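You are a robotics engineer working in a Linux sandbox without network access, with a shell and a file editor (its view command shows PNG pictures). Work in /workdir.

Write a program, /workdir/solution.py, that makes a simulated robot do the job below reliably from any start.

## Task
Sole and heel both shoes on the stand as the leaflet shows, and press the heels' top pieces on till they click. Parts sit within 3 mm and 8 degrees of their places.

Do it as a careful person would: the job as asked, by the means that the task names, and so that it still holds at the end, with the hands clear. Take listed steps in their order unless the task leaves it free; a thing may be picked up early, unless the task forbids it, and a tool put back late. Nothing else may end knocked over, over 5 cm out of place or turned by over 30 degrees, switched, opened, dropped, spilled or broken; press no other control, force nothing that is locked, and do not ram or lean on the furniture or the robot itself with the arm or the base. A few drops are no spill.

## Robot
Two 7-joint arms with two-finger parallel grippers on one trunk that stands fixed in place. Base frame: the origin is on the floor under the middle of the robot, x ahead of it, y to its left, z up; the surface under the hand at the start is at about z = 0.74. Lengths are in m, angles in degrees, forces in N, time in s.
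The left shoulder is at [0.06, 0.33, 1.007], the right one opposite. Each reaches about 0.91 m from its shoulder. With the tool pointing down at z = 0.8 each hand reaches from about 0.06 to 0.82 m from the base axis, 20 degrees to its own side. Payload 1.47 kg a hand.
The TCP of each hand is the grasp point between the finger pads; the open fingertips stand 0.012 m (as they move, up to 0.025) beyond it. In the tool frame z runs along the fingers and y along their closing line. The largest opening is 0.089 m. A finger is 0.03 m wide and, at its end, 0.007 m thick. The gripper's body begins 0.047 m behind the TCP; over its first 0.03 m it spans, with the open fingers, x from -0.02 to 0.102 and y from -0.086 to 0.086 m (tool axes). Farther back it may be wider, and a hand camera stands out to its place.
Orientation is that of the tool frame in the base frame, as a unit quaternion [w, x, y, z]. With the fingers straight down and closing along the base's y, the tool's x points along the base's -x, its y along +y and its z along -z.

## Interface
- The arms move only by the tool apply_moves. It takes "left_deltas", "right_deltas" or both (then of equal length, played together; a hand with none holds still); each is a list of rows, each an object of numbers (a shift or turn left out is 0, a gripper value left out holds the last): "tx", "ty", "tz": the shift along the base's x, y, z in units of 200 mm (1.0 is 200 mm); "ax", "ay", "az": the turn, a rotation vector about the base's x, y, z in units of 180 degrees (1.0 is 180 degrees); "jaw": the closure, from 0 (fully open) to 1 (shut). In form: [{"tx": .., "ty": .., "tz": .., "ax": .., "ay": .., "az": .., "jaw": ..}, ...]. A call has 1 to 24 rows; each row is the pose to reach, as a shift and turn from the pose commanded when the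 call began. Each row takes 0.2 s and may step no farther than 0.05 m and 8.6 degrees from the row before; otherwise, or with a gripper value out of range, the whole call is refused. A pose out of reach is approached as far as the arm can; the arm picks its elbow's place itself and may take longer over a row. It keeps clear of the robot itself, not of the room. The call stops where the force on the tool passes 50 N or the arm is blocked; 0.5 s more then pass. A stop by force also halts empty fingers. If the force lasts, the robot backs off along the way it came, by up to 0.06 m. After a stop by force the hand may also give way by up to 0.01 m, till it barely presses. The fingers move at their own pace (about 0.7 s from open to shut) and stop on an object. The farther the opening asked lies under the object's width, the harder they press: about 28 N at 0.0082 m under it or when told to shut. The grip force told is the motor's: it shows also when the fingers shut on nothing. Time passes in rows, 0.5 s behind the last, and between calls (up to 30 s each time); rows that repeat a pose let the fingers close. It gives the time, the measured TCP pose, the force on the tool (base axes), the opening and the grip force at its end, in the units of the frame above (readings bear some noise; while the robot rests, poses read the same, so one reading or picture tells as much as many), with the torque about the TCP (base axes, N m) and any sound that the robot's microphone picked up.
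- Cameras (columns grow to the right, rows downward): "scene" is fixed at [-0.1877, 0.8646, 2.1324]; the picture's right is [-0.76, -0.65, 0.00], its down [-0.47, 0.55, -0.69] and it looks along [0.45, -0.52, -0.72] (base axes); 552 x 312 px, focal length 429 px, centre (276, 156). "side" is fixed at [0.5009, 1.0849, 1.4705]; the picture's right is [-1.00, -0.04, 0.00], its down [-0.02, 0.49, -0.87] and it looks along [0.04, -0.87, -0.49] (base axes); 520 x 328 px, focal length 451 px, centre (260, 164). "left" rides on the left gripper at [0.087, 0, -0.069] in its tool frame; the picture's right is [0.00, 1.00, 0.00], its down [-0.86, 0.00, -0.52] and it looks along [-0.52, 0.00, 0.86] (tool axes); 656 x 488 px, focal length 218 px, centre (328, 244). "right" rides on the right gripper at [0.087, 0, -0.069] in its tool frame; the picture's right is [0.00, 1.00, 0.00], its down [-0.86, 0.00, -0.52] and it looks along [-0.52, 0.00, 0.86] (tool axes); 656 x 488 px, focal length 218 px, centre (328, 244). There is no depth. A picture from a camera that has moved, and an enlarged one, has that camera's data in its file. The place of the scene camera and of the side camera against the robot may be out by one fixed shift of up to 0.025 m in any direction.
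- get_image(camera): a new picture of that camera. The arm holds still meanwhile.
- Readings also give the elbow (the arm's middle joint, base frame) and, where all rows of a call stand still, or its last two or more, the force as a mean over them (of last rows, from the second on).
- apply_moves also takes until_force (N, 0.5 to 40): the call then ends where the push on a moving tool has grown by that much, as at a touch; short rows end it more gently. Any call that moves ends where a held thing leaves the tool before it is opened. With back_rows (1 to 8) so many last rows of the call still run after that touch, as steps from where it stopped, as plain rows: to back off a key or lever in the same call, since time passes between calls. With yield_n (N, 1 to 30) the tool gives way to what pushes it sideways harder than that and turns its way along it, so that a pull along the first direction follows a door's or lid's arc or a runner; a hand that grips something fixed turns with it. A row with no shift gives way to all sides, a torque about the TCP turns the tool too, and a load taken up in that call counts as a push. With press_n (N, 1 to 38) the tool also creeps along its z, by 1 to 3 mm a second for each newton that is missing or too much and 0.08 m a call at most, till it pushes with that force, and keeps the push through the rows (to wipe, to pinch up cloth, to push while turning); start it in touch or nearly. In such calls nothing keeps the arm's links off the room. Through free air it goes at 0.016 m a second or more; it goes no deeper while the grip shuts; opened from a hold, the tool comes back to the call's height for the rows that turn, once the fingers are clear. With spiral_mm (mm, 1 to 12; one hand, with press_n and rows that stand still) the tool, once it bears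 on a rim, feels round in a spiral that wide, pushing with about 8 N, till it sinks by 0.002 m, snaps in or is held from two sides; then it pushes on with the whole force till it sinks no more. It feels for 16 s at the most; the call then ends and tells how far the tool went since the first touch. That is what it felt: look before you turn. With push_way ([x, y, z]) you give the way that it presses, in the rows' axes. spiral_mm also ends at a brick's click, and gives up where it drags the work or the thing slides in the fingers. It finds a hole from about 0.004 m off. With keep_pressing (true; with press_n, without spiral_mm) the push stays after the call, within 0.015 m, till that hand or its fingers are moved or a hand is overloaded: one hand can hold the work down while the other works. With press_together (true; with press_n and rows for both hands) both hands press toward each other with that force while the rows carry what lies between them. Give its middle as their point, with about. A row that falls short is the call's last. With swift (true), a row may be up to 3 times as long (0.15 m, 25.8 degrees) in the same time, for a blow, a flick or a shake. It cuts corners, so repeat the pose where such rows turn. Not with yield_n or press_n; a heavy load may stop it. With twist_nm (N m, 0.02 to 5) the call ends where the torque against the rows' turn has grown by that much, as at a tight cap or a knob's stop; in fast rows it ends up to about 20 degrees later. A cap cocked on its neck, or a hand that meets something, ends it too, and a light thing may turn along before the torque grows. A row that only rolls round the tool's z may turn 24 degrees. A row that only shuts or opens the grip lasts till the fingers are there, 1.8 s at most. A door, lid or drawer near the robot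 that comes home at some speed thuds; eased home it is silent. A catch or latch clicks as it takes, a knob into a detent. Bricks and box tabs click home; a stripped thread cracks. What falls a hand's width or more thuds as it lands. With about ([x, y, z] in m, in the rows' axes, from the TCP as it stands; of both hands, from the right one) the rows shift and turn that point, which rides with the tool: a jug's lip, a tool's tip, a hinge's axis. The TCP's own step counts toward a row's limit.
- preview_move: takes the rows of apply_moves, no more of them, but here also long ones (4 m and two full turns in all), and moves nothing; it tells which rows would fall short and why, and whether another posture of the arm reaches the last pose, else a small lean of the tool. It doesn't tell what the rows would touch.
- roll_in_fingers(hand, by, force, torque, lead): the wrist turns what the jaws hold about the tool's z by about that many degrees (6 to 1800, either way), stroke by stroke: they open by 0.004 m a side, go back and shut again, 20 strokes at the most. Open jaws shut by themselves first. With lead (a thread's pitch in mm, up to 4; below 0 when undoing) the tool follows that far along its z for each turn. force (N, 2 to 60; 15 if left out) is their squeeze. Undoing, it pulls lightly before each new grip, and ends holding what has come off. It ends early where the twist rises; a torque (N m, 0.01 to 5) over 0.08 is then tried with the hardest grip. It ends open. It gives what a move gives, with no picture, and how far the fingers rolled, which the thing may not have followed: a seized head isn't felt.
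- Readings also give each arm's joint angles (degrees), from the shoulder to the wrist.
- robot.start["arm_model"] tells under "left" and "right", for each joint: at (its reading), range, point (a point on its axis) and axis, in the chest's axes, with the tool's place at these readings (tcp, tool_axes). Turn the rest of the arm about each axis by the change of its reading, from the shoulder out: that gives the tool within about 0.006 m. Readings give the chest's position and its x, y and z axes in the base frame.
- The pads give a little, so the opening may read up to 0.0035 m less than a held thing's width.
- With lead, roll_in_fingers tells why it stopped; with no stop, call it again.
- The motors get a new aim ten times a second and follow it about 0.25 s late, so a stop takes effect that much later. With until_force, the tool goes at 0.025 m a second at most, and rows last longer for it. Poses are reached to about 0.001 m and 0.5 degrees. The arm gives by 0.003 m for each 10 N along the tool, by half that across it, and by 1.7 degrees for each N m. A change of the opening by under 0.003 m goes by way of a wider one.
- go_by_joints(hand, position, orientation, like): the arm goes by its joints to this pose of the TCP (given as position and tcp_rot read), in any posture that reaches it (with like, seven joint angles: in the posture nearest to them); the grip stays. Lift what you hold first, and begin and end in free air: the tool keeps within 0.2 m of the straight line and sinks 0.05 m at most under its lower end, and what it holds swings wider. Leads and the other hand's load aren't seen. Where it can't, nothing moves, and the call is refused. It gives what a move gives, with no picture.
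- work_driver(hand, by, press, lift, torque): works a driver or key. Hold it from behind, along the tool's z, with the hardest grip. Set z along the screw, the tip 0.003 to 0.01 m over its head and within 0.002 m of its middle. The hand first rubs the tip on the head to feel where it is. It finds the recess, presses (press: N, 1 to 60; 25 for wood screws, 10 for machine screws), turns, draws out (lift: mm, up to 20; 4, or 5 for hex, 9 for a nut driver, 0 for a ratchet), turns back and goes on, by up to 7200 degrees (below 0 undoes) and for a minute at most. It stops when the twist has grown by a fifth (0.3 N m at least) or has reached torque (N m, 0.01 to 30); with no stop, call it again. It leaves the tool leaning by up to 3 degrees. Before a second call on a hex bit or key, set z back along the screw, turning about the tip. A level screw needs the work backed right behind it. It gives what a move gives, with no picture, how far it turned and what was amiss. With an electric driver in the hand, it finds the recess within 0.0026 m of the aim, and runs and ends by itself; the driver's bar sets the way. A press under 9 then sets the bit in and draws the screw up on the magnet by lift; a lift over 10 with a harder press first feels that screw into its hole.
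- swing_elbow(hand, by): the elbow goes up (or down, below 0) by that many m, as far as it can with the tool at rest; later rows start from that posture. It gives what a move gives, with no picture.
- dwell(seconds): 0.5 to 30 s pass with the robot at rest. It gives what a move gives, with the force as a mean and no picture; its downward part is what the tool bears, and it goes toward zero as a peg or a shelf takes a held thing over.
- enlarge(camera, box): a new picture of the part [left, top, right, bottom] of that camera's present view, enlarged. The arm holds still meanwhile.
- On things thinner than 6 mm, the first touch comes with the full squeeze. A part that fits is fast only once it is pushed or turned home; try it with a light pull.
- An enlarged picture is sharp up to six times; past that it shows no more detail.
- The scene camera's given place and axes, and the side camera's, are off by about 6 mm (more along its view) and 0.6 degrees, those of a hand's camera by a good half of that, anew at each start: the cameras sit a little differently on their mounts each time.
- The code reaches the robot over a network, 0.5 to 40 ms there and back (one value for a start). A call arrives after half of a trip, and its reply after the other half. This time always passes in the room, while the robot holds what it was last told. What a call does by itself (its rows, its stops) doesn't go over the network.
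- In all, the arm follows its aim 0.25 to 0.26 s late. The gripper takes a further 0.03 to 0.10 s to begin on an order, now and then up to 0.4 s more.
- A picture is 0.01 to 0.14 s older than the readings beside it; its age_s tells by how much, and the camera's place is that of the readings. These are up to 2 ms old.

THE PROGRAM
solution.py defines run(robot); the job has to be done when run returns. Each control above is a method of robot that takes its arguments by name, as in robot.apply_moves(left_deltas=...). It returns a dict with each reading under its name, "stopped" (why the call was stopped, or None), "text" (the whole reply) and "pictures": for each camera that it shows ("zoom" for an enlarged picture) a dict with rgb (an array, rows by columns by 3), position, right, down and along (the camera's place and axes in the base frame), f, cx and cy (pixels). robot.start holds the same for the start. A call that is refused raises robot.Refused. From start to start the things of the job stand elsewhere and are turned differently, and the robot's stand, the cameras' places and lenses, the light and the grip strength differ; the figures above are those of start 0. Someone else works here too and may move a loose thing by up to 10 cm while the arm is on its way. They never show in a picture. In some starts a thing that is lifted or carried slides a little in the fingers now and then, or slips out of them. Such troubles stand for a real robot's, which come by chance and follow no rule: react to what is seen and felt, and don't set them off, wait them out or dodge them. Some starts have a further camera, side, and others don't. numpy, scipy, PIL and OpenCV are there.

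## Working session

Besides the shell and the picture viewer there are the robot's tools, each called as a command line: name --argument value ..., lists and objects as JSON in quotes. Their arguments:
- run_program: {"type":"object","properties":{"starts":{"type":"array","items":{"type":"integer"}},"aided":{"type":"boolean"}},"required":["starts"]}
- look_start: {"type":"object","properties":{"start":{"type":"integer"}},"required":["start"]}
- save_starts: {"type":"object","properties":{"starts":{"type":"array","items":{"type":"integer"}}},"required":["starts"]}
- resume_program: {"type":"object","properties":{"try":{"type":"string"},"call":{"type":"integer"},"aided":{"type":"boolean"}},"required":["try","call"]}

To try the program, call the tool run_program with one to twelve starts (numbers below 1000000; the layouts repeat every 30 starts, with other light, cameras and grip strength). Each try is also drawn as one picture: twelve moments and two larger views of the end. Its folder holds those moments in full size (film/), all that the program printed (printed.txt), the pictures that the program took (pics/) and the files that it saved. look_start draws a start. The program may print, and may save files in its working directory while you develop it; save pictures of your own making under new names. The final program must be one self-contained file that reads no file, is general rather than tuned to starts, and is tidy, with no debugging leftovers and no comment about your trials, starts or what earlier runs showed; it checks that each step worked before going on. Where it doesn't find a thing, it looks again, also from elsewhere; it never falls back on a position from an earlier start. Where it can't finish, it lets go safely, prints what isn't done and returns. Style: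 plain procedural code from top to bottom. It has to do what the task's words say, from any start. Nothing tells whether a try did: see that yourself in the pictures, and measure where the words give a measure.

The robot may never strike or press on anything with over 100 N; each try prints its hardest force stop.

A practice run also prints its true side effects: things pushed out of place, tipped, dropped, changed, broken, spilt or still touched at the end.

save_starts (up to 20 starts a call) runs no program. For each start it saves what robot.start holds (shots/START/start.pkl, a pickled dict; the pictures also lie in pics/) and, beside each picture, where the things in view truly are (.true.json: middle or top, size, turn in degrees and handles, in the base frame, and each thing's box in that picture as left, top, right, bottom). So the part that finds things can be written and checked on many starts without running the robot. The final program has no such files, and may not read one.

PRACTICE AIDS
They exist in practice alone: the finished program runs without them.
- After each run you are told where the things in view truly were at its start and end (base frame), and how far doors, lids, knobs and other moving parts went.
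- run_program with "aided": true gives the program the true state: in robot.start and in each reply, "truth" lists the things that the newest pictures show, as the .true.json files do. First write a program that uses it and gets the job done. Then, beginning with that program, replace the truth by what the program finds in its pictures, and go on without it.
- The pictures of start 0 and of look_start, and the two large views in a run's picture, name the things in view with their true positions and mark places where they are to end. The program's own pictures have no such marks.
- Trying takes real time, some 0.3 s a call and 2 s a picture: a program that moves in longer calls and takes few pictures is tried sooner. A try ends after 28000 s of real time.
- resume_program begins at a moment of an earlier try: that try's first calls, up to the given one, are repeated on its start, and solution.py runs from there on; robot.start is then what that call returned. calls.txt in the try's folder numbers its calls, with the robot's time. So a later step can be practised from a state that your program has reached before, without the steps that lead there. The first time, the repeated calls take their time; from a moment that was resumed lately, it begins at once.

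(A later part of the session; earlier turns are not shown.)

```bash
cd /workdir/src; cat b_robot.py | head -520
```

```text
# ---------------------------------------------------------------- moving

def command(arm, control, **arguments):
    try:
        reply = getattr(arm["robot"], control)(**arguments)
    except arm["robot"].Refused:
        return {"stopped": "refused"}
    arm["reading"].update(reply)
    arm["clicked"] |= "snap" in str(reply.get("heard")) or "click" in str(reply.get("heard"))
    return reply


def play(arm, rows, **options):
    return command(arm, "apply_moves", **{arm["hand"] + "_deltas": rows}, **options)


def read(arm, name):
    return arm["reading"][arm["hand"] + "_" + name]


def tool_of(arm):
    w, x, y, z = read(arm, "tcp_rot")
    tool = pose(read(arm, "position"))
    tool[:3, :3] = Rotation.from_quat([x, y, z, w]).as_matrix()
    return tool


def stand_of(arm):
    """The pose of the middle between the two heels, at the height of the table."""
    return arm["shoe"] @ pose((0, -arm["side"] * SHOE_SPACING / 2, -SHOE_HEIGHT))


def pointing(position, yaw=0.0, lean=0.0):
    """The tool pointing down with its camera ahead; lean swings the fingertips forward."""
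    return pose(position, yaw, -lean, 180)


def backed(tool, distance):
    """The tool's pose just clear of a grip, and drawn back along its fingers by this distance."""
    return shifted(tool, z=0.012) @ pose((0, 0, -distance))


def wrist_of(arm, tool):
    """Where the wrist is at this pose of the tool, from the shoulder."""
    return tool[:3, 3] - 0.247 * tool[:3, 2] - arm["shoulder"]


def stretch(arm, tool):
    """The distance from the shoulder to the wrist's joints, which lie beside the tool's axis."""
    wrist = wrist_of(arm, tool)
    along = wrist @ tool[:3, 2]
    return np.hypot(along, np.sqrt(wrist @ wrist - along ** 2) - 0.076)


def wrist_bend(arm, tool):
    """How far the wrist is from straight. Below 0 the arm swings its elbow and wrist out sideways."""
    reach = stretch(arm, tool)
    forearm = np.arccos(min((reach ** 2 + FOREARM ** 2 - UPPER_ARM ** 2) / (2 * FOREARM * reach), 1))
    return np.degrees(np.arccos(wrist_of(arm, tool) @ tool[:3, 2] / reach) - forearm) - FOREARM_KINK


def within_reach(arm, tool):
    while stretch(arm, tool) > EASY_STRETCH:
        way = arm["shoulder"][:2] - tool[:2, 3]
        tool = shifted(tool, *(0.004 * way / np.linalg.norm(way)))
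    return tool


def clearance(arm, tool, opening):
    """How far the hand keeps from the wall, the leaflet and the shoes, and its body from the trays."""
    half = opening / 2
    corners = np.array([(x, half + 0.008, z) for z in (fingertip_reach(opening), -0.015) for x in (-0.015, 0.015)]
                       + [(x, half + 0.0415, z) for x in (-0.02, 0.02) for z in (-0.045, -0.08)]
                       + [(x, 0.055, z) for x in (-0.04, 0.04) for z in (-0.09, -0.15)]
                       + [(0.10, 0.018, -0.058), (0.12, 0.018, -0.09), (-0.06, 0.025, -0.085)]
                       + [(0.07 * np.cos(a), 0.07 * np.sin(a), -0.25) for a in np.linspace(0, np.pi, 5)])
    x, y, z = carry(np.linalg.inv(stand_of(arm)) @ tool, np.stack([corners, corners * (1, -1, 1)])).T
    slant = np.radians(30)
    leaflet = np.maximum((LEAFLET_X - x) * np.cos(slant) + z * np.sin(slant), y - LEAFLET_END)
    length, flank = np.array(SOLE[:18]).T * MM
    beside = np.abs(y) - SHOE_SPACING / 2 - np.maximum(-np.interp(x, length, flank), 0.034)
    shoes = np.max([beside, length[0] - 0.005 - x, x - length[-1], z - SHOE_HEIGHT - PIN_HEIGHT, 0.035 - z], axis=0)
    return min(leaflet.min(), y.min() - WALL_Y, z[4:].min() - 0.023), shoes.min()


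def jaw_for(opening):
    return float(np.clip(1 - opening / FULL_OPENING, 0, 1))


def row_for(shift, turn=(0, 0, 0)):
    return dict(zip(("tx", "ty", "tz", "ax", "ay", "az"), np.r_[np.divide(shift, 0.2), np.divide(turn, 180)].tolist()))


def move(arm, goal, opening=None, speed=0.15, rest=1, force=None):
    """One straight move, then rest rows of standing still; with force it ends at a touch.

    Rows count from the commanded pose, which arm["aim"] follows. Gives why it was stopped, or None.
    """
    start = arm["aim"]
    shift = goal[:3, 3] - start[:3, 3]
    turn = Rotation.from_matrix(goal[:3, :3] @ start[:3, :3].T).as_rotvec(degrees=True)
    count = int(min(max(np.linalg.norm(shift) / (0.2 * speed), np.linalg.norm(turn) / 5.5) + 2, 21))
    shares = np.arange(1, count + 1) / count
    shares = np.r_[shares if force else shares ** 2 * (3 - 2 * shares), np.ones(rest)]
    rows = [row_for(share * shift, share * turn) for share in shares]
    if opening is not None:
        rows[0]["jaw"] = jaw_for(opening)
    stopped = play(arm, rows, **({"until_force": force} if force else {}))["stopped"]
    if stopped:
        left = np.clip((goal - tool_of(arm))[:3, 3] @ shift / (shift @ shift + 1e-12), 0, 1)
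        goal = nudged(goal, left * difference(goal, start))
    error = difference(goal, tool_of(arm))
    strayed = np.linalg.norm(error[:3]) > 0.004 or np.linalg.norm(error[3:]) > np.radians(2)
    arm["aim"] = nudged(goal, error * (1 if strayed or (stopped and not force) else 0.3))
    return stopped


def rise(arm, height, opening=None):
    return move(arm, shifted(arm["aim"], z=height), opening, speed=0.05)


def settle(arm, goal, tolerance):
    """Comes down on the goal anew till the tool is this near it along x, y and z (mm), or touches."""
    for attempt in range(5):
        if attempt:
            move(arm, shifted(goal, z=0.004), speed=0.05, rest=0)
        stopped = move(arm, goal, speed=0.012, force=4)
        error = (tool_of(arm) - goal)[:3, 3] / MM
        note("  settle", error, bool(stopped), read(arm, "contact_force"))
        if stopped or (np.abs(error) < tolerance).all():
            break
    return np.linalg.norm(error) < 3


def set_fingers(arm, opening):
    play(arm, [{"jaw": jaw_for(opening)}] * 2)


def change_posture(arm, goal, joints):
    """Goes to the goal by the joints, into the posture nearest to these. Gives why it was stopped, or None."""
    x, y, z, w = Rotation.from_matrix(goal[:3, :3]).as_quat().tolist()
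    stopped = command(arm, "go_by_joints", hand=arm["hand"], position=goal[:3, 3].tolist(),
                      orientation=[w, x, y, z], like=list(map(float, joints)))["stopped"]
    note("tuck", np.array(joints), read(arm, "joint angles"), stopped)
    arm["aim"] = tool_of(arm) if stopped else goal
    return stopped


def mind_elbow(arm, goal):
    """Twists the upper arm so that the elbow won't swing outward, to the wall, on the way to the goal.

    The upper arm leans back when the hand is near and forward when it is far, so the shoulder has
    to turn a little outward in the first case and a little inward in the second.
    """
    x, y, _ = np.transpose([wrist_of(arm, tool) for tool in (arm["aim"], goal)])
    inward = np.degrees(np.arctan2(-arm["side"] * y, x))
    swing = np.interp(np.hypot(x, y).min(), (0.32, 0.48), (-6, 14))
    joints = np.array(read(arm, "joint angles"))
    excess = joints[2] - (inward.max() if swing < 4 else inward.min()) + swing
    room = arm["shoulder"][1] + min(y.min(), 0.1) / 2 - stand_of(arm)[1, 3] - WALL_Y
    wrist_flipped = abs(joints[4]) > 90
    if wrist_flipped:
        joints[4:] = 0, 50, wrapped(joints[4] + joints[6])
    if wrist_flipped or abs(excess) > np.interp(room, (0.16, 0.25), (6, 25)):
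        change_posture(arm, tool_of(arm), joints + (excess, 0, -excess, 0, 0, 0, 0))


def stops_between(first, last):
    """Poses that divide a long way into short legs, with the camera passing on the far side."""
    ends = np.array([np.r_[tool[:3, 3], yaw_of(tool), np.degrees(np.arcsin(tool[2, 0]))] for tool in (first, last)])
    change = ends[1] - ends[0]
    legs = 1 + int(max(np.linalg.norm(change[:3]) / 0.22, abs(change[3]) / 60))
    return [pointing(stop[:3], *stop[3:]) for stop in np.linspace(*ends, legs + 1)[1:-1]]


def travel(arm, goal, opening=None):
    """Goes to the goal by way of a height at which the hand and its load clear the heel pins.

    Fingers close on leaving and open on arriving, so that the hand is at its narrowest on the way.
    Gives why it was stopped, or None.
    """
    start = arm["aim"]
    widening = 0 if opening is None else opening - read(arm, "grip_width")
    if np.abs(difference(start, goal)).max() < 0.005 and abs(widening) < 0.003:
        return None
    height = arm["shoe"][2, 3] + PIN_HEIGHT + 0.055
    stops = [goal]
    if np.linalg.norm(goal[:2, 3] - start[:2, 3]) > 0.04 or abs(yaw_of(goal) - yaw_of(start)) > 25:
        first, last = (end if end[2, 3] > height - 0.005 else within_reach(arm, shifted(end, z=height - end[2, 3]))
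                       for end in (start, goal))
        stops = [first] * (first is not start) + stops_between(first, last) + [last] * (last is not goal) + stops
    for stop in stops:
        if arm["aim"][2, 3] > height - 0.01:
            mind_elbow(arm, stop)
        stopped = move(arm, stop, opening if stop is stops[-1 if widening > 0 else 0] else None,
                       rest=3 if stop is goal else 0)
        if stopped:
            return stopped
    return None


def turn_camera_ahead(arm):
    """Rolls the hand so that its camera is on the far side, where the wrist joint has most room."""
    sense = np.sign(arm["robot"].start["arm_model"][arm["hand"]]["axis"][6][2])
    turn = min(-yaw_of(tool_of(arm)) + np.array([-360, 0, 360]),
               key=lambda angle: abs(read(arm, "joint angles")[6] + sense * angle))
    count = int(abs(turn) / 18) + 1
    play(arm, [row_for((0, 0, 0), (0, 0, turn * (i + 1) / count)) for i in range(count)])
    arm["aim"] = tool_of(arm)


def stand_off(arm, spot=PART_LOOKOUTS[0]):
    """Goes to look over the table from one of the lookouts."""
    position = (spot[0], arm["shoe"][1, 3] + spot[1] * arm["side"], arm["shoe"][2, 3] + 0.18)
    travel(arm, within_reach(arm, pointing(position, lean=20)), FULL_OPENING)


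def fingertips_on(arm, spot, opening=0.0):
    """The tool's pose with its fingertips on a spot, leaning no more than its reach asks."""
    for lean in range(0, 36, 5):
        tool = spot @ pointing((0, 0, 0), lean=lean) @ pose((0.015 if lean else 0, 0, -fingertip_reach(opening)))
        if stretch(arm, shifted(tool, z=0.05)) < EASY_STRETCH:
            break
    return tool


def touch(arm, tool, opening=0.0):
    """Lowers the fingertips gently till they meet something within a few mm of this pose."""
    return (not travel(arm, shifted(tool, z=0.035), opening) and not move(arm, shifted(tool, z=0.007), speed=0.05)
            and bool(move(arm, shifted(tool, z=-0.007), speed=0.005, force=3)))


# ---------------------------------------------------------------- looking

def look(arm, points=None, margin=0.0):
    """A picture from the hand's camera, enlarged round the given points if there are any."""
    hand, whole = arm["hand"], arm["robot"].start["pictures"][arm["hand"]]
    if points is None:
        picture = command(arm, "get_image", camera=hand)["pictures"][hand]
    else:
        size = np.array(whole["rgb"].shape[1::-1])
        view = {"camera": tool_of(arm) @ arm["camera"], "f": whole["f"], "centre": (whole["cx"], whole["cy"])}
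        pixels, depth = project(view, arm["mount"], points)
        border = (margin * whole["f"] / depth)[:, None]
        low, high = (pixels - border).min(0).clip(0, size), (pixels + border).max(0).clip(0, size)
        half = size * np.clip(((high - low) / size).max(), 0.2, 0.95) / 2
        middle = np.clip((low + high) / 2, half, size - half)
        box = np.round(np.r_[middle - half, middle + half]).astype(int).tolist()
        picture = command(arm, "enlarge", camera=hand, box=box)["pictures"]["zoom"]
    return make_view(picture, arm["camera"], read(arm, "grip_width"), arm["gains"])


def look_at(arm, shape, placed, margin):
    return look(arm, carry(placed, shape["rim"]), margin)


def best_fit(arm, view, shape, guesses, leeway):
    """The best of the fits from these guesses, with a near and a far reach; the first are favoured."""
    best = (guesses[0], 0.0)
    for guess in guesses:
        for reaches in ((2, 2, 1.5, 1, 1, 0.7), (5, 4, 3, 2, 1.5, 1, 0.7)):
            placed, _, (share,) = fit([view], arm["mount"], shape, guess, reaches, leeway)
            if share > best[1] + 0.02:
                best = (placed, share)
            if best[1] > 0.93:
                return best
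    return best


def refine(arm, view, shape, guess):
    """The pose near the guess that fits best, level or tilted, and the share of the outline it explains."""
    level = pose(guess[:3, 3], yaw_of(guess))
    placed, share = best_fit(arm, view, shape, [level], (20, 20, 20, 0.05, 0.05, 30))
    if share < 0.9:
        guesses = [guess] + [level @ pose(pitch=a, roll=b) for a, b in ((15, 0), (-15, 0), (0, 15), (0, -15))]
        tilted, tilted_share = best_fit(arm, view, shape, guesses, (20, 20, 20, 15, 15, 30))
        if tilted_share > share + 0.1:
            placed, share = tilted, tilted_share
    _, tints = face_tints(view, arm["mount"], shape, placed)
    coloured = tints is not None and colour_misfit(np.median(tints, axis=0), shape["name"]) < 1.1
    return placed, share if coloured else 0.0


def measure(arm, shape, guess, margin):
    """A close look at a thing that lies within the margin of the guess.

    A wide margin is searched, as is any margin round the top piece, whose tread has many edges.
    Gives a sighting: the share of the outline that was seen, the face that is up, and its pose.
    """
    view, best = look_at(arm, shape, guess, margin), (0.0, shape, guess)
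    for face in (shape, shape["underside"]) if "underside" in shape else (shape,):
        likely = [guess] if margin < 0.02 else []
        if not likely or shape["name"] == "top piece":
            likely += candidates(view, arm["mount"], face, guess[2, 3], guess[:2, 3], 0.02, 0.02)
        for rough in likely:
            if best[0] < (0.65 if shape["name"] in ("shoe", "outsole") else 0.9):
                placed, share = refine(arm, view, face, rough)
                best = max(best, (share, face, placed), key=share_of)
    note("measure" if margin < 0.02 else "identify", best[2], best[0], "UNDERSIDE" * best[1]["upside_down"])
    return best


def share_of(sighting):
    return sighting[0]


def search(arm, shape, areas, enough, misled=()):
    """The best sighting of the thing in these areas. Those at places that misled before count less."""
    view, tried, best = look(arm), [], (0.0, shape, None)
    for area in areas:
        for guess in candidates(view, arm["mount"], shape, *area) if best[0] < enough else []:
            spot = carry(guess, shape["rim"]).mean(0)
            if best[0] < enough and all(np.linalg.norm(spot - other) > 0.02 for other in tried):
                tried.append(spot)
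                share, face, placed = measure(arm, shape, guess, 0.025)
                share -= 0.15 * sum(np.linalg.norm((placed - other)[:2, 3]) < 0.02 for other in misled)
                best = max(best, (share, face, placed), key=share_of)
    return best


def find_shoe(arm):
    """Finds this hand's shoe, and the camera's true place on the hand from several views of it."""
    shoe = arm["shapes"]["shoe"]
    for spot in SHOE_LOOKOUTS:
        stand_off(arm, spot)
        areas = [(arm["shoe"][2, 3] + z, arm["shoe"][:2, 3], 0.25, 0.25) for z in (0, 0.02, -0.02)]
        share, _, placed = search(arm, shoe, areas, 0.5)
        if share < 0.5:
            continue
        placed, views = pose(placed[:3, 3], yaw_of(placed)), []
        for x, height, yaw, lean in CALIBRATION_VIEWS:
            move(arm, within_reach(arm, placed @ pointing((x, 0, height), yaw, lean)), rest=3)
            views.append(look_at(arm, shoe, placed, 0.015))
        placed, mount, shares = fit(views, arm["mount"], shoe, placed, (8, 8, 5, 3, 2, 1),
                                    (20, 20, 20, 0.03, 0.03, 30), calibrate=True)
        note("first", placed, np.round(mount[:3] / MM, 2), np.round(np.degrees(mount[3:]), 2), np.round(shares, 2))
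        # Pictures leave the height least sure, so it is felt on the floor of the recess.
        tool = fingertips_on(arm, placed @ pose((0.13, 0, -RECESS_DEPTH)))
        if sorted(shares)[1] > 0.55 and touch(arm, tool):
            placed = shifted(placed, z=(tool_of(arm) - tool)[2, 3])
            arm["shoe"], arm["mount"], shares = fit(views, mount, shoe, placed, (2, 1, 1, 0.7),
                                                    (20, 20, 0.01, 0.03, 0.03, 30), calibrate=True)
            note("shoe", arm["shoe"], np.round(arm["mount"][:3] / MM, 2), np.round(np.degrees(arm["mount"][3:]), 2), np.round(shares, 2))
            return True
    return False


def find_part(arm, shape, lookouts, misled):
    """Looks for a part on this hand's side of the table, then on its shoe. Gives the best sighting."""
    x, y, z = arm["shoe"][:3, 3] + (0, 0, shape["thickness"])
    table = [(z - SHOE_HEIGHT + rest, (x + 0.03, y + 0.25 * arm["side"]), 0.38, 0.35) for rest in (0.012, 0.0, 0.024)]
    shoe = [(z + rest, (x + 0.085, y), 0.13, 0.045) for rest in (0.005, 0.025, 0.045)]
    best = (0.0, shape, None)
    for areas, spot in [(table, spot) for spot in lookouts] + [(shoe, spot) for spot in SHOE_LOOKOUTS]:
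        if best[0] < 0.72:
            stand_off(arm, spot)
            best = max(best, search(arm, shape, areas, 0.72, misled), key=share_of)
    if shape["name"] == "shank" and best[0] and abs(yaw_of(best[2])) > 90:
        return best[0], shape, best[2] @ pose(yaw=180)
    return best


# ---------------------------------------------------------------- picking

def tool_on(shape, placed, grip):
    """The tool's pose for a grip on a part at this pose.

    A grip is its number, a half turn or none, the lean, and whether the hand tilts with the part.
    """
    number, turn, lean, tilts = grip
    frame, width = shape["grips"][number]
    frame = placed @ frame
    if not tilts:
        frame = pose(frame[:3, 3] - (0, 0, abs(frame[2, 1]) * width / 2), yaw_of(frame))
    slant = np.sin(np.radians(lean))
    tips = pointing((0.025 * slant, 0, 0.015 * abs(slant) - shape["grip_depth"]), lean=lean)
    return frame @ pose(yaw=turn) @ tips @ pose((0, 0, -fingertip_reach(width)))


def opening_for(shape, grip):
    return min(shape["grips"][grip[0]][1] + 0.012, FULL_OPENING)


def stretch_at_seat(arm, shape, grip):
    return stretch(arm, shifted(tool_on(shape, arm["shoe"] @ shape["seat"], grip), z=0.04))


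def can_fit(arm, shape, placed, grip):
    """Whether a part that is taken so can go straight to the shoe."""
    return (grip[:2] == (0, 0) and grip[2] >= (20 if shape["name"] == "cork filler" else -10) and grip[2] < 40
            and not shape["upside_down"] and slope_of(placed) < 6 and stretch_at_seat(arm, shape, grip) < FULL_STRETCH)


def choose_grip(arm, shape, placed, failed):
    """The best grip that is within reach and keeps the hand clear of the room, or None."""
    costs = {}
    tilts = (False, True) if slope_of(placed) > 6 else (False,)
    for grip in itertools.product(range(len(shape["grips"])), (0, 180), range(-30, 52, 2), tilts):
        tool, direct = tool_on(shape, placed, grip), can_fit(arm, shape, placed, grip)
        need = max(stretch(arm, backed(tool, 0.02)), stretch_at_seat(arm, shape, grip) if direct else 0)
        to_wall = (arm["shoulder"] + wrist_of(arm, tool) - stand_of(arm)[:3, 3])[1] - WALL_Y
        if abs(yaw_of(tool)) > 110 or need > FULL_STRETCH or to_wall < 0.1 * grip[3]:
            continue
        if to_wall < 0.2 and wrist_bend(arm, tool) < -4:
            continue
        way = [tool] + [shifted(backed(tool, back), z=z) for back, z in ((0.03, 0), (0.07, 0), (0.07, 0.06))]
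        room, shoes = np.min([clearance(arm, stop, opening_for(shape, grip)) for stop in way], axis=0)
        gap = room if placed[2, 3] > arm["shoe"][2, 3] - 0.01 else min(room, shoes)
        if gap > -0.002:
            costs[grip] = (12 * sum(other[::3] == grip[::3] for other in failed) - 10 * direct - 5 * grip[3] + grip[0]
                           + 300 * max(need - EASY_STRETCH, 0) + 200 * max(0.015 - gap, 0)
                           + abs(grip[2]) / 20 + abs(yaw_of(tool)) / 90)
    note("plan", min(costs, key=costs.get, default=None), float(min(costs.values(), default=0)), len(costs))
    return min(costs, key=costs.get, default=None)


def is_holding(arm):
    return read(arm, "grip_width") > 0.004 and read(arm, "finger_force") > 5


def close_in(arm, shape, face, placed, grip):
    """Brings the open hand just over the part in two steps, looking each time. Gives the last sighting."""
    best = (0.0, face, placed)
    if not travel(arm, within_reach(arm, backed(tool_on(face, placed, grip), 0.068)), opening_for(face, grip)):
        best = measure(arm, shape, placed, 0.015)
    share, face, seen = best
    if share < 0.6 or np.linalg.norm((seen - placed)[:2, 3]) > 0.02:
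        return 0.0, face, placed
    stopped = move(arm, backed(tool_on(face, seen, grip), 0.02), rest=3)
    share, _, nearer = measure(arm, shape, seen, 0.008)
    if stopped or share < 0.4 or np.linalg.norm((nearer - seen)[:2, 3]) > 0.005:
        move(arm, within_reach(arm, backed(tool_on(face, seen, grip), 0.068)))
        return 0.0, face, placed
    return (share, face, nearer) if share > 0.6 else best


def reach_down(arm, shape, goal):
    """Lowers the open fingers to a grip. Tells whether they got beside the part, not onto something."""
    above = backed(goal, 0)
    if arm["aim"][2, 3] < above[2, 3] or not move(arm, above, speed=0.025, force=4):
        settle(arm, goal, (2, 2, 0.8 if shape["name"] in STEPS[:2] else 1.2))
    note("down", (tool_of(arm) - goal)[:3, 3] / MM)
    return (tool_of(arm) - goal)[2, 3] < shape["grip_depth"] - 0.002


def make_room(arm, shape, placed, grip):
    """Opens the fingers from just over the part's face, so that they nudge close neighbours aside."""
    width, goal = shape["grips"][grip[0]][1], tool_on(shape, placed, grip)
    rise(arm, 0.012)
    for opening in np.linspace(width - 0.016, width + 0.009, 3).clip(0):
        set_fingers(arm, opening)
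        height = shape["grip_depth"] + 0.003 + fingertip_reach(opening) - fingertip_reach(width)
        move(arm, shifted(goal, *placed[:3, 2] * height), speed=0.02, force=4)


def pick(arm, shape, placed, grip):
    """Takes up the part under the hand. Gives the tool's pose at the grip, or None if that failed."""
    width, goal = shape["grips"][grip[0]][1], tool_on(shape, placed, grip)
    beside = reach_down(arm, shape, goal)
    if not beside and (grip[3] or slope_of(placed) < 6):
        make_room(arm, shape, placed, grip)
        beside = reach_down(arm, shape, goal)
    if beside:
        play(arm, [{"jaw": jaw_for(width - squeeze)} for squeeze in (0.002, 0.011, 0.011)])
    tool = tool_of(arm)
    note("grip", width, read(arm, "grip_width"), read(arm, "finger_force"), read(arm, "contact_force"), (tool - goal)[:3, 3] / MM, read(arm, "joint angles"))
    tolerance = 0.0015 if can_fit(arm, shape, placed, grip) else 0.004
    gripped = is_holding(arm) and abs(read(arm, "grip_width") - width) < tolerance
    if not gripped:
        set_fingers(arm, opening_for(shape, grip))
    rise(arm, 0.012)
    # A part that lies under a shoe's flank has to come out sideways before it can go up.
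    x, y, z = carry(np.linalg.inv(stand_of(arm)) @ placed, shape["rim"]).T
    overlap = 0.115 - np.min(np.abs(y), where=(x > -0.045) & (z < 0.08), initial=0.115)
    outward = gripped * overlap * np.sign(y.mean())
    if outward:
        move(arm, shifted(arm["aim"], y=outward, z=0.015), speed=0.05)
    move(arm, within_reach(arm, shifted(backed(tool, 0.068), y=outward)), rest=0)
    return tool if gripped else None


def free_spot(arm, shape):
    """Where this part can be laid on the bare table, before the stand."""
    return carry(stand_of(arm), np.array([-max(0.19, 0.075 + shape["rim"][:, 0].max()), 0.02 * arm["side"], 0]))


def lay_aside(arm, shape, grip):
    """Lays the held part on the bare table: pointing ahead, or crosswise if it is to be turned over."""
    offset = yaw_of(tool_on(shape, pose(), grip))
    yaw = min((wrapped(offset + end) for end in ((90, -90) if shape["upside_down"] else (0,))), key=abs)
    goal = tool_on(shape, pose(free_spot(arm, shape), np.clip(yaw, -95, 95) - offset), grip)
    goal = shifted(goal, z=free_spot(arm, shape)[2] - lowest_fingertip(goal, read(arm, "grip_width")))
    travel(arm, shifted(goal, z=0.04))
    if is_holding(arm):
        move(arm, goal, speed=0.02, force=4)
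        note("laid", (tool_of(arm) - goal)[:3, 3] / MM, goal, read(arm, "joint angles"))
        set_fingers(arm, read(arm, "grip_width") + 0.02)
        rise(arm, 0.03)


def turning_grip(arm, shape, placed):
    """The grip to turn a part over with, if it lies upside down and crosswise on the bare table."""
    if shape["upside_down"] and np.linalg.norm((placed[:3, 3] - free_spot(arm, shape))[:2]) < 0.03:
        for turn in (0, 180):
            if abs(wrapped(yaw_of(placed) + turn + 90 * arm["side"])) < 25:
                return 0, turn, -36, False
    return None


def turn_over(arm, shape):
    """Swings the held part past upright, low over the table, and lets it topple onto its other face."""
    goal = pointing(free_spot(arm, shape) + (0, 0, 0.048), -90 * arm["side"], 76)
    if not change_posture(arm, shifted(goal, z=0.06), TURNING_POSTURE):
        move(arm, goal, speed=0.025, force=4)
        note("over", tool_of(arm), read(arm, "joint angles"), read(arm, "elbow"), read(arm, "contact_force"))
        set_fingers(arm, FULL_OPENING)
        move(arm, backed(arm["aim"], 0.05), speed=0.05)
        move(arm, pointing(arm["aim"][:3, 3] + (0, 0, 0.12), yaw_of(goal), 20))
```

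```bash
cd /workdir/src; sed -n 520,730p b_robot.py; cat z_dev.py; cd ..; cat final.sh mk.sh; ls
```

```text
        move(arm, pointing(arm["aim"][:3, 3] + (0, 0, 0.12), yaw_of(goal), 20))


# ---------------------------------------------------------------- placing

def lowest_fingertip(tool, opening):
    reach = fingertip_reach(opening)
    return carry(tool, np.array([(x, y * opening, reach) for x in (-0.015, 0.015) for y in (-0.5, 0.5)]))[:, 2].min()


def centred(shape, held):
    """The same hold, but square and midway between the pads, where the closing fingers push a part."""
    frame = shape["grips"][0][0]
    x, _, z = (held @ frame)[:3, 3]
    return pose((x, 0, z), 0, np.degrees(np.arctan2(-held[2, 0], held[0, 0])), 180) @ np.linalg.inv(frame)


def see_in_hand(arm, shape, held):
    """Measures how the part sits in the fingers. Gives None if it isn't seen there."""
    tool, square = tool_of(arm), centred(shape, held)
    view = look_at(arm, shape, tool @ held, 0.015)
    near = [tool @ pose((x, 0, 0)) @ square for x in (0, -0.002, -0.004, 0.003)] + [tool @ held]
    placed, share = best_fit(arm, view, shape, near, (8, 5, 4, 3, 3, 8))
    if share < 0.8:
        slid = [tool @ pose((x, 0, z), pitch=pitch) @ square
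                for x, z in ((0, 0), (-0.008, 0), (0.008, 0), (0, 0.006)) for pitch in (0, -12, 12)]
        placed, share = best_fit(arm, view, shape, [placed] + slid, (10, 5, 8, 5, 10, 8))
    note("in hand", np.round(difference(tool @ held, placed)[:3] / MM, 2), np.round(np.degrees(difference(tool @ held, placed)[3:]), 2), share, read(arm, "grip_width"), placed)
    return np.linalg.inv(tool) @ placed if share > 0.6 else None


def entry_heights(shape):
    """How far over its seat the part's underside meets the pins, the pegs or the welt."""
    underside = shape["seat"][2, 3] - shape["thickness"]
    tips = {"shank": [PEG_HEIGHT], "cork filler": [0.0], "outsole": [PIN_HEIGHT, PEG_HEIGHT]}
    return [tip - underside for tip in tips.get(shape["name"], [PIN_HEIGHT])]


def lower(arm, shape, goal):
    """Lowers the held part over its pins or into its recess. Tells whether it went in."""
    last = max(arm["shoe"][2, 3] + 0.0005 - lowest_fingertip(goal, read(arm, "grip_width")), -0.001)
    for entry in entry_heights(shape):
        if move(arm, shifted(goal, z=max(entry, last) + 0.004), speed=0.02, force=6):
            note("  early stop", (tool_of(arm) - goal)[:3, 3] / MM, read(arm, "contact_force"))
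            return False
        if shape["name"] == "cork filler":
            return settle(arm, shifted(goal, z=last), (0.9, 0.45, 0.8)) and is_holding(arm)
        stopped = move(arm, shifted(goal, z=max(entry - 0.007, last)), speed=0.006, force=6)
        note("  enter", bool(stopped), (tool_of(arm) - goal)[:3, 3] / MM, read(arm, "contact_force"), read(arm, "moment"))
        if not is_holding(arm) or (stopped and (tool_of(arm) - goal)[2, 3] > max(entry - 0.0035, last + 0.0025)):
            return False
    if (arm["aim"] - goal)[2, 3] > last + 0.0015:
        move(arm, shifted(goal, z=last), speed=0.015, force=10)
        note("  set", (tool_of(arm) - goal)[:3, 3] / MM, read(arm, "contact_force"))
    return True


def place(arm, shape, held):
    """Carries the held part to the shoe and lets it go once it has gone in."""
    seat = arm["shoe"] @ shape["seat"]
    for _ in range(5):
        stopped = travel(arm, shifted(seat @ np.linalg.inv(held), z=entry_heights(shape)[0] + 0.015))
        note("travel", stopped, read(arm, "joint angles"))
        seen = see_in_hand(arm, shape, held) if is_holding(arm) else None
        if seen is None or slope_of(seat @ np.linalg.inv(seen)) < 135:
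            return
        moved, held = np.abs(difference(held, seen) / np.repeat([0.004, 0.07], 3)).max() > 1, seen
        if not moved and not stopped and lower(arm, shape, seat @ np.linalg.inv(held)):
            set_fingers(arm, read(arm, "grip_width") + 0.012)
            rise(arm, 0.02)
            return


def inspect(arm, shape):
    """The pose of the part on the shoe, or None if it isn't seen there from two heights."""
    seat = arm["shoe"] @ shape["seat"]
    for more in (0, 0.04):
        height = max(0.04, PIN_HEIGHT + 0.015 - shape["seat"][2, 3]) + more
        travel(arm, within_reach(arm, shifted(fingertips_on(arm, seat), z=height)))
        set_fingers(arm, FULL_OPENING)
        share, face, placed = measure(arm, shape, seat, 0.012)
        if share > 0.6 and face is shape:
            note("check", np.round(difference(seat, placed)[:3] / MM, 2), np.round(np.degrees(difference(seat, placed)[3:]), 2))
            return placed
    return None


def is_seated(arm, shape, placed):
    seat = arm["shoe"] @ shape["seat"]
    errors = carry(placed, shape["rim"]) - carry(seat, shape["rim"])
    return np.linalg.norm((placed - seat)[:2, 3]) < 0.0025 and np.abs(errors[:, 2]).max() < 0.002


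def ease_in(arm, shape, placed):
    """Helps a part down that hangs: the cork is pushed off the rim, others are pressed lightly."""
    seat = arm["shoe"] @ shape["seat"]
    if shape["name"] == "cork filler":
        downhill = np.r_[placed[:2, 2], 0] / (np.linalg.norm(placed[:2, 2]) + 1e-9)
        rim = carry(placed, shape["rim"])
        edge = np.r_[rim[np.argmin(rim @ downhill), :2], seat[2, 3] + 0.0015]
        start = fingertips_on(arm, pose(edge - 0.014 * downhill, yaw_of(arm["shoe"])))
        travel(arm, shifted(start, z=0.02), 0)
        if settle(arm, start, (2, 2, 0.6)):
            move(arm, shifted(start, *(0.017 * downhill)), speed=0.008, force=4)
            note("swept", downhill, (tool_of(arm) - start)[:3, 3] / MM, read(arm, "contact_force"))
    else:
        opening = 0.022
        spot = pose(placed[:3, 3], yaw_of(arm["shoe"]))
        if shape["name"] == "outsole":
            spot = pose(carry(placed @ np.linalg.inv(shape["seat"]), np.array([0.0, 0, shape["seat"][2, 3]])))
        if touch(arm, fingertips_on(arm, spot, opening), opening):
            move(arm, shifted(arm["aim"], z=-0.04), speed=0.01, force=8)
    rise(arm, 0.02)


def press_home(arm, placed):
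    """Presses on the top piece with the shut fingertips, harder each time till it has clicked."""
    tool = fingertips_on(arm, pose(placed[:3, 3], yaw_of(arm["shoe"])))
    if touch(arm, tool):
        for force in (12, 24, 36):
            play(arm, [{}] * 6, press_n=force, push_way=[0, 0, -1])
            note("press", force, (tool_of(arm) - tool)[:3, 3] / MM, read(arm, "contact_force"), arm["clicked"])
            if arm["clicked"]:
                break
        arm["aim"] = tool_of(arm)
    rise(arm, 0.03)


def finish(arm, shape):
    """Checks the part on the shoe and helps it home if need be. Tells whether it is seated."""
    pressed, slack = False, 0.003 if shape["name"] == "top piece" else 0.01
    for helps_left in (3, 2, 1, 0):
        placed = inspect(arm, shape)
        if placed is None or np.linalg.norm((placed - arm["shoe"] @ shape["seat"])[:2, 3]) > slack:
            return False
        if is_seated(arm, shape, placed) and (shape["name"] != "top piece" or (pressed and arm["clicked"])):
            return True
        if helps_left and shape["name"] == "top piece":
            press_home(arm, placed)
            pressed = True
        elif helps_left:
            ease_in(arm, shape, placed)
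    return False


def fit_part(arm, shape):
    """Brings one part to its seat on the shoe. Tells whether it is there.

    A part that lies awkwardly, as after a slip, is first laid on the bare table and taken anew.
    """
    lookouts, misled, failed, arm["clicked"] = PART_LOOKOUTS, [], [], False
    for _ in range(14):
        share, face, placed = find_part(arm, shape, lookouts, misled)
        if share < 0.45:
            return False
        turning = turning_grip(arm, face, placed)
        grip = turning or choose_grip(arm, face, placed, failed)
        share, face, placed = close_in(arm, shape, face, placed, grip) if grip else (0, face, placed)
        if not share:
            note("MISLED", grip)
            misled.append(placed)
            continue
        tool = pick(arm, face, placed, grip)
        if tool is None:
            note("NOT PICKED")
            failed.append(grip)
            continue
        misled, failed = [], []
        if is_holding(arm) and can_fit(arm, face, placed, grip):
            place(arm, shape, np.linalg.inv(tool) @ placed)
            if not is_holding(arm) and finish(arm, shape):
                return True
            note("NOT PLACED", is_holding(arm))
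        lookouts = PART_LOOKOUTS[::-1] if is_holding(arm) else PART_LOOKOUTS
        if is_holding(arm) and turning and face["upside_down"]:
            turn_over(arm, shape)
        if is_holding(arm):
            lay_aside(arm, face, grip)
    return False


def make_arm(robot, hand, reading):
    start = robot.start
    arm = {"robot": robot, "reading": reading, "hand": hand, "side": 1 if hand == "left" else -1,
           "clicked": False, "shapes": make_shapes(hand), "mount": np.zeros(6),
           "gains": white_balance(start["pictures"][hand]),
           "shoe": pose((0.57, 0, TABLE_Z + SHOE_HEIGHT)),
           "shoulder": np.add(start["chest position"], start["arm_model"][hand]["point"][0])}
    arm["aim"] = tool_of(arm)
    arm["camera"] = np.linalg.inv(arm["aim"]) @ camera_of(start["pictures"][hand])
    return arm


def run(robot):
    reading = dict(robot.start)
    arms = [make_arm(robot, hand, reading) for hand in HANDS]
    for arm in arms:
        turn_camera_ahead(arm)
    stand_off(arms[1])
    to_do = [(arm, name) for name in ("shoe",) + STEPS for arm in arms]
    while to_do:
        arm, name = to_do[0]
        note("=====", arm["hand"], name)
        done = find_shoe(arm) if name == "shoe" else fit_part(arm, arm["shapes"][name])
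        stand_off(arm)
        if not done:
            note("FAILED", arm["hand"], name)
            print("Not done:", ", ".join(f"{arm['hand']} {name}" for arm, name in to_do))
            return
        to_do.pop(0)
    print("Both shoes are soled and heeled.")


import pickle as _pickle, time as _time
_LOG = []
_STATE = {"n": 0, "t": 0, "lines": [], "drops": 0}
_DROP = __DROP__
_PARTS = __PARTS__


def note(*items):
    out = []
    if isinstance(items[0], str) and items[0] == "=====":
        _STATE["part"] = items[2]
        _STATE["drops"] = 0
    for item in items:
        if isinstance(item, np.ndarray) and item.shape == (4, 4):
            e = Rotation.from_matrix(item[:3, :3]).as_euler("ZYX", degrees=True)
            out.append("[%.1f %.1f %.1f | %.1f %.1f %.1f]" % (*(item[:3, 3] * 1000), *e))
        elif isinstance(item, np.ndarray):
            out.append(str(np.round(item, 2).tolist()))
        elif isinstance(item, float):
            out.append("%.4g" % item)
        else:
            out.append(str(item))
    line = " ".join(["#%d %.0fs" % (_STATE["n"], _STATE["t"])] + out)
    _STATE["lines"].append(line)
    if "FAILED" in line or "leant" in line:
        print(line[:150])
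    _LOG.append(("note", _STATE["n"], items))


_command, _run, _place, _fit_part = command, run, place, fit_part


def command(arm, control, **arguments):
    reply = _command(arm, control, **arguments)
    if "text" not in reply:
        note("REFUSED", control, str(arguments)[:300])
        return reply
    _STATE["n"] += 1
    _STATE["t"] = reply.get("time_s", _STATE["t"])
    slim = {k: v for k, v in reply.items() if k != "pictures"}
    slim["pictures"] = {c: {k: (cv2.imencode(".png", v)[1] if k == "rgb" else v) for k, v in p.items()}
                        for c, p in reply.get("pictures", {}).items()}
    _LOG.append(("call", _STATE["n"], arm["hand"], control, arguments, slim))
    if "truth" in reply and control in ("enlarge", "get_image"):
        cam = np.array(list(reply["pictures"].values())[0]["position"])
        tr = reply["truth"]
        tr = tr["things"] if isinstance(tr, dict) else tr
        key = _STATE.get("part", "xx").split()[0].replace("top", "top piece")
        tr = [t for t in tr if key in t["name"] and ("foot" not in t["name"] or arm["hand"] in t["name"])
              and (t["centre"][1] - arm["shoe"][1, 3]) * arm["side"] > -0.1]
        for t in tr:
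            note("   truth", t["name"], t["centre"], t["yaw"], t["tilt"], t["foot_top_z"])
    known = ("time_s", "left", "right", "chest")
    extra = [l for l in reply["text"].splitlines() if not l.startswith(known) and "times;" not in l and l != "taken" and "changed by as much" not in l and not l.startswith(("stops so far", "hardest press"))]
    if extra:
        note("TEXT", extra)
    return reply


class _Again(Exception):
    pass


def place(arm, shape, held):
    rng = _STATE["rng"]
    if shape["name"] not in _PARTS or _STATE["drops"] >= _DROP:
        return _place(arm, shape, held)
    _STATE["drops"] += 1
    if _STATE["drops"] == 1:
        _STATE["home"] = arm["aim"] @ held
    home = _STATE["home"] @ np.linalg.inv(held)
    seat = arm["shoe"] @ shape["seat"]
    share = max(rng.uniform(-0.5, 0.45), 0)
    goal = shifted(home, *((seat - home)[:2, 3] * share), (0.976 if share else rng.uniform(0.84, 0.976)) - home[2, 3])
    goal = shifted(goal, *rng.normal(0, 0.006, 2))
    big = 8 if shape["name"] == "outsole" else 20
    part = goal @ held @ pose(yaw=rng.normal(0, 5), pitch=rng.uniform(-big, big), roll=rng.normal(0, 3))
    travel(arm, within_reach(arm, part @ np.linalg.inv(held)))
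    set_fingers(arm, read(arm, "grip_width") + 0.012)
    note("TEST DROP", part)
    raise _Again


def fit_part(arm, shape):
    if not _DROP:
        return _fit_part(arm, shape)
    if STEPS.index(shape["name"]) > max(STEPS.index(p) for p in _PARTS) or arm.get("dead"):
        return True
    while True:
        try:
            if not _fit_part(arm, shape):
                note("FAILED", arm["hand"], shape["name"])
                arm["dead"] = STEPS.index(shape["name"]) > 1
            return True
        except _Again:
            pass


def run(robot):
    _STATE["rng"] = np.random.default_rng(int(robot.start["pictures"]["left"]["rgb"].astype(int).sum()))
    _LOG.append(("cams", {h: make_arm(robot, h, dict(robot.start))["camera"] for h in HANDS}, {h: white_balance(robot.start["pictures"][h]) for h in HANDS}))
    try:
        _run(robot)
    finally:
        _pickle.dump(_LOG, open("log.pkl", "wb"))
        open("notes.txt", "w").write("\n".join(_STATE["lines"]) + "\n")
        print("cpu %.0f" % _time.process_time(), "elbow", min(e[5]["right_elbow"][1] for e in _LOG[4:] if e[0] == "call" and "right_elbow" in e[5]))
cd /workdir; cat src/a_vision.py src/b_robot.py | grep -v '^ *note(' > solution.py; python3 -c "import ast;ast.parse(open('solution.py').read())"; cp solution.py src/final_latest.py.bak
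cd /workdir; cat src/a_vision.py src/b_robot.py src/z_dev.py $3 | sed "s/__DROP__/${1:-0}/; s/__PARTS__/${2:-STEPS}/" > solution.py; python3 -c "import ast;ast.parse(open('solution.py').read())"
ba0.py
base.py
c6.npy
final.sh
fp.py
g1.py
g2.py
g3.py
g4.py
lg.py
mk.sh
mont.py
nv.sh
old_b1.py
pics
runs
seq.py
shots
solution.py
solution_v2.py.bak
src
start0
strip.npy
t1.py
t10.py
t11.py
t12.py
t13.py
t14.py
t15.py
t16.py
t2.py
t20.py
t21.py
t22.py
t23.py
t24.py
t25.py
t26.py
t27.py
t28.py
t3.py
t30.py
t31.py
t32.py
t33.py
t34.py
t35.py
t36.py
t37.py
t38.py
t39.py
t4.py
t40.py
t41.py
t42.py
t43.py
t44.py
t45.py
t46.py
t47.py
t48.py
t49.py
t5.py
t50.py
t51.py
t52.py
t53.py
t54.py
t55.py
t56.py
t57.py
t58.py
t59.py
t6.py
t60.py
t61.py
t7.py
t8.py
t9.py
tl.py
v
```

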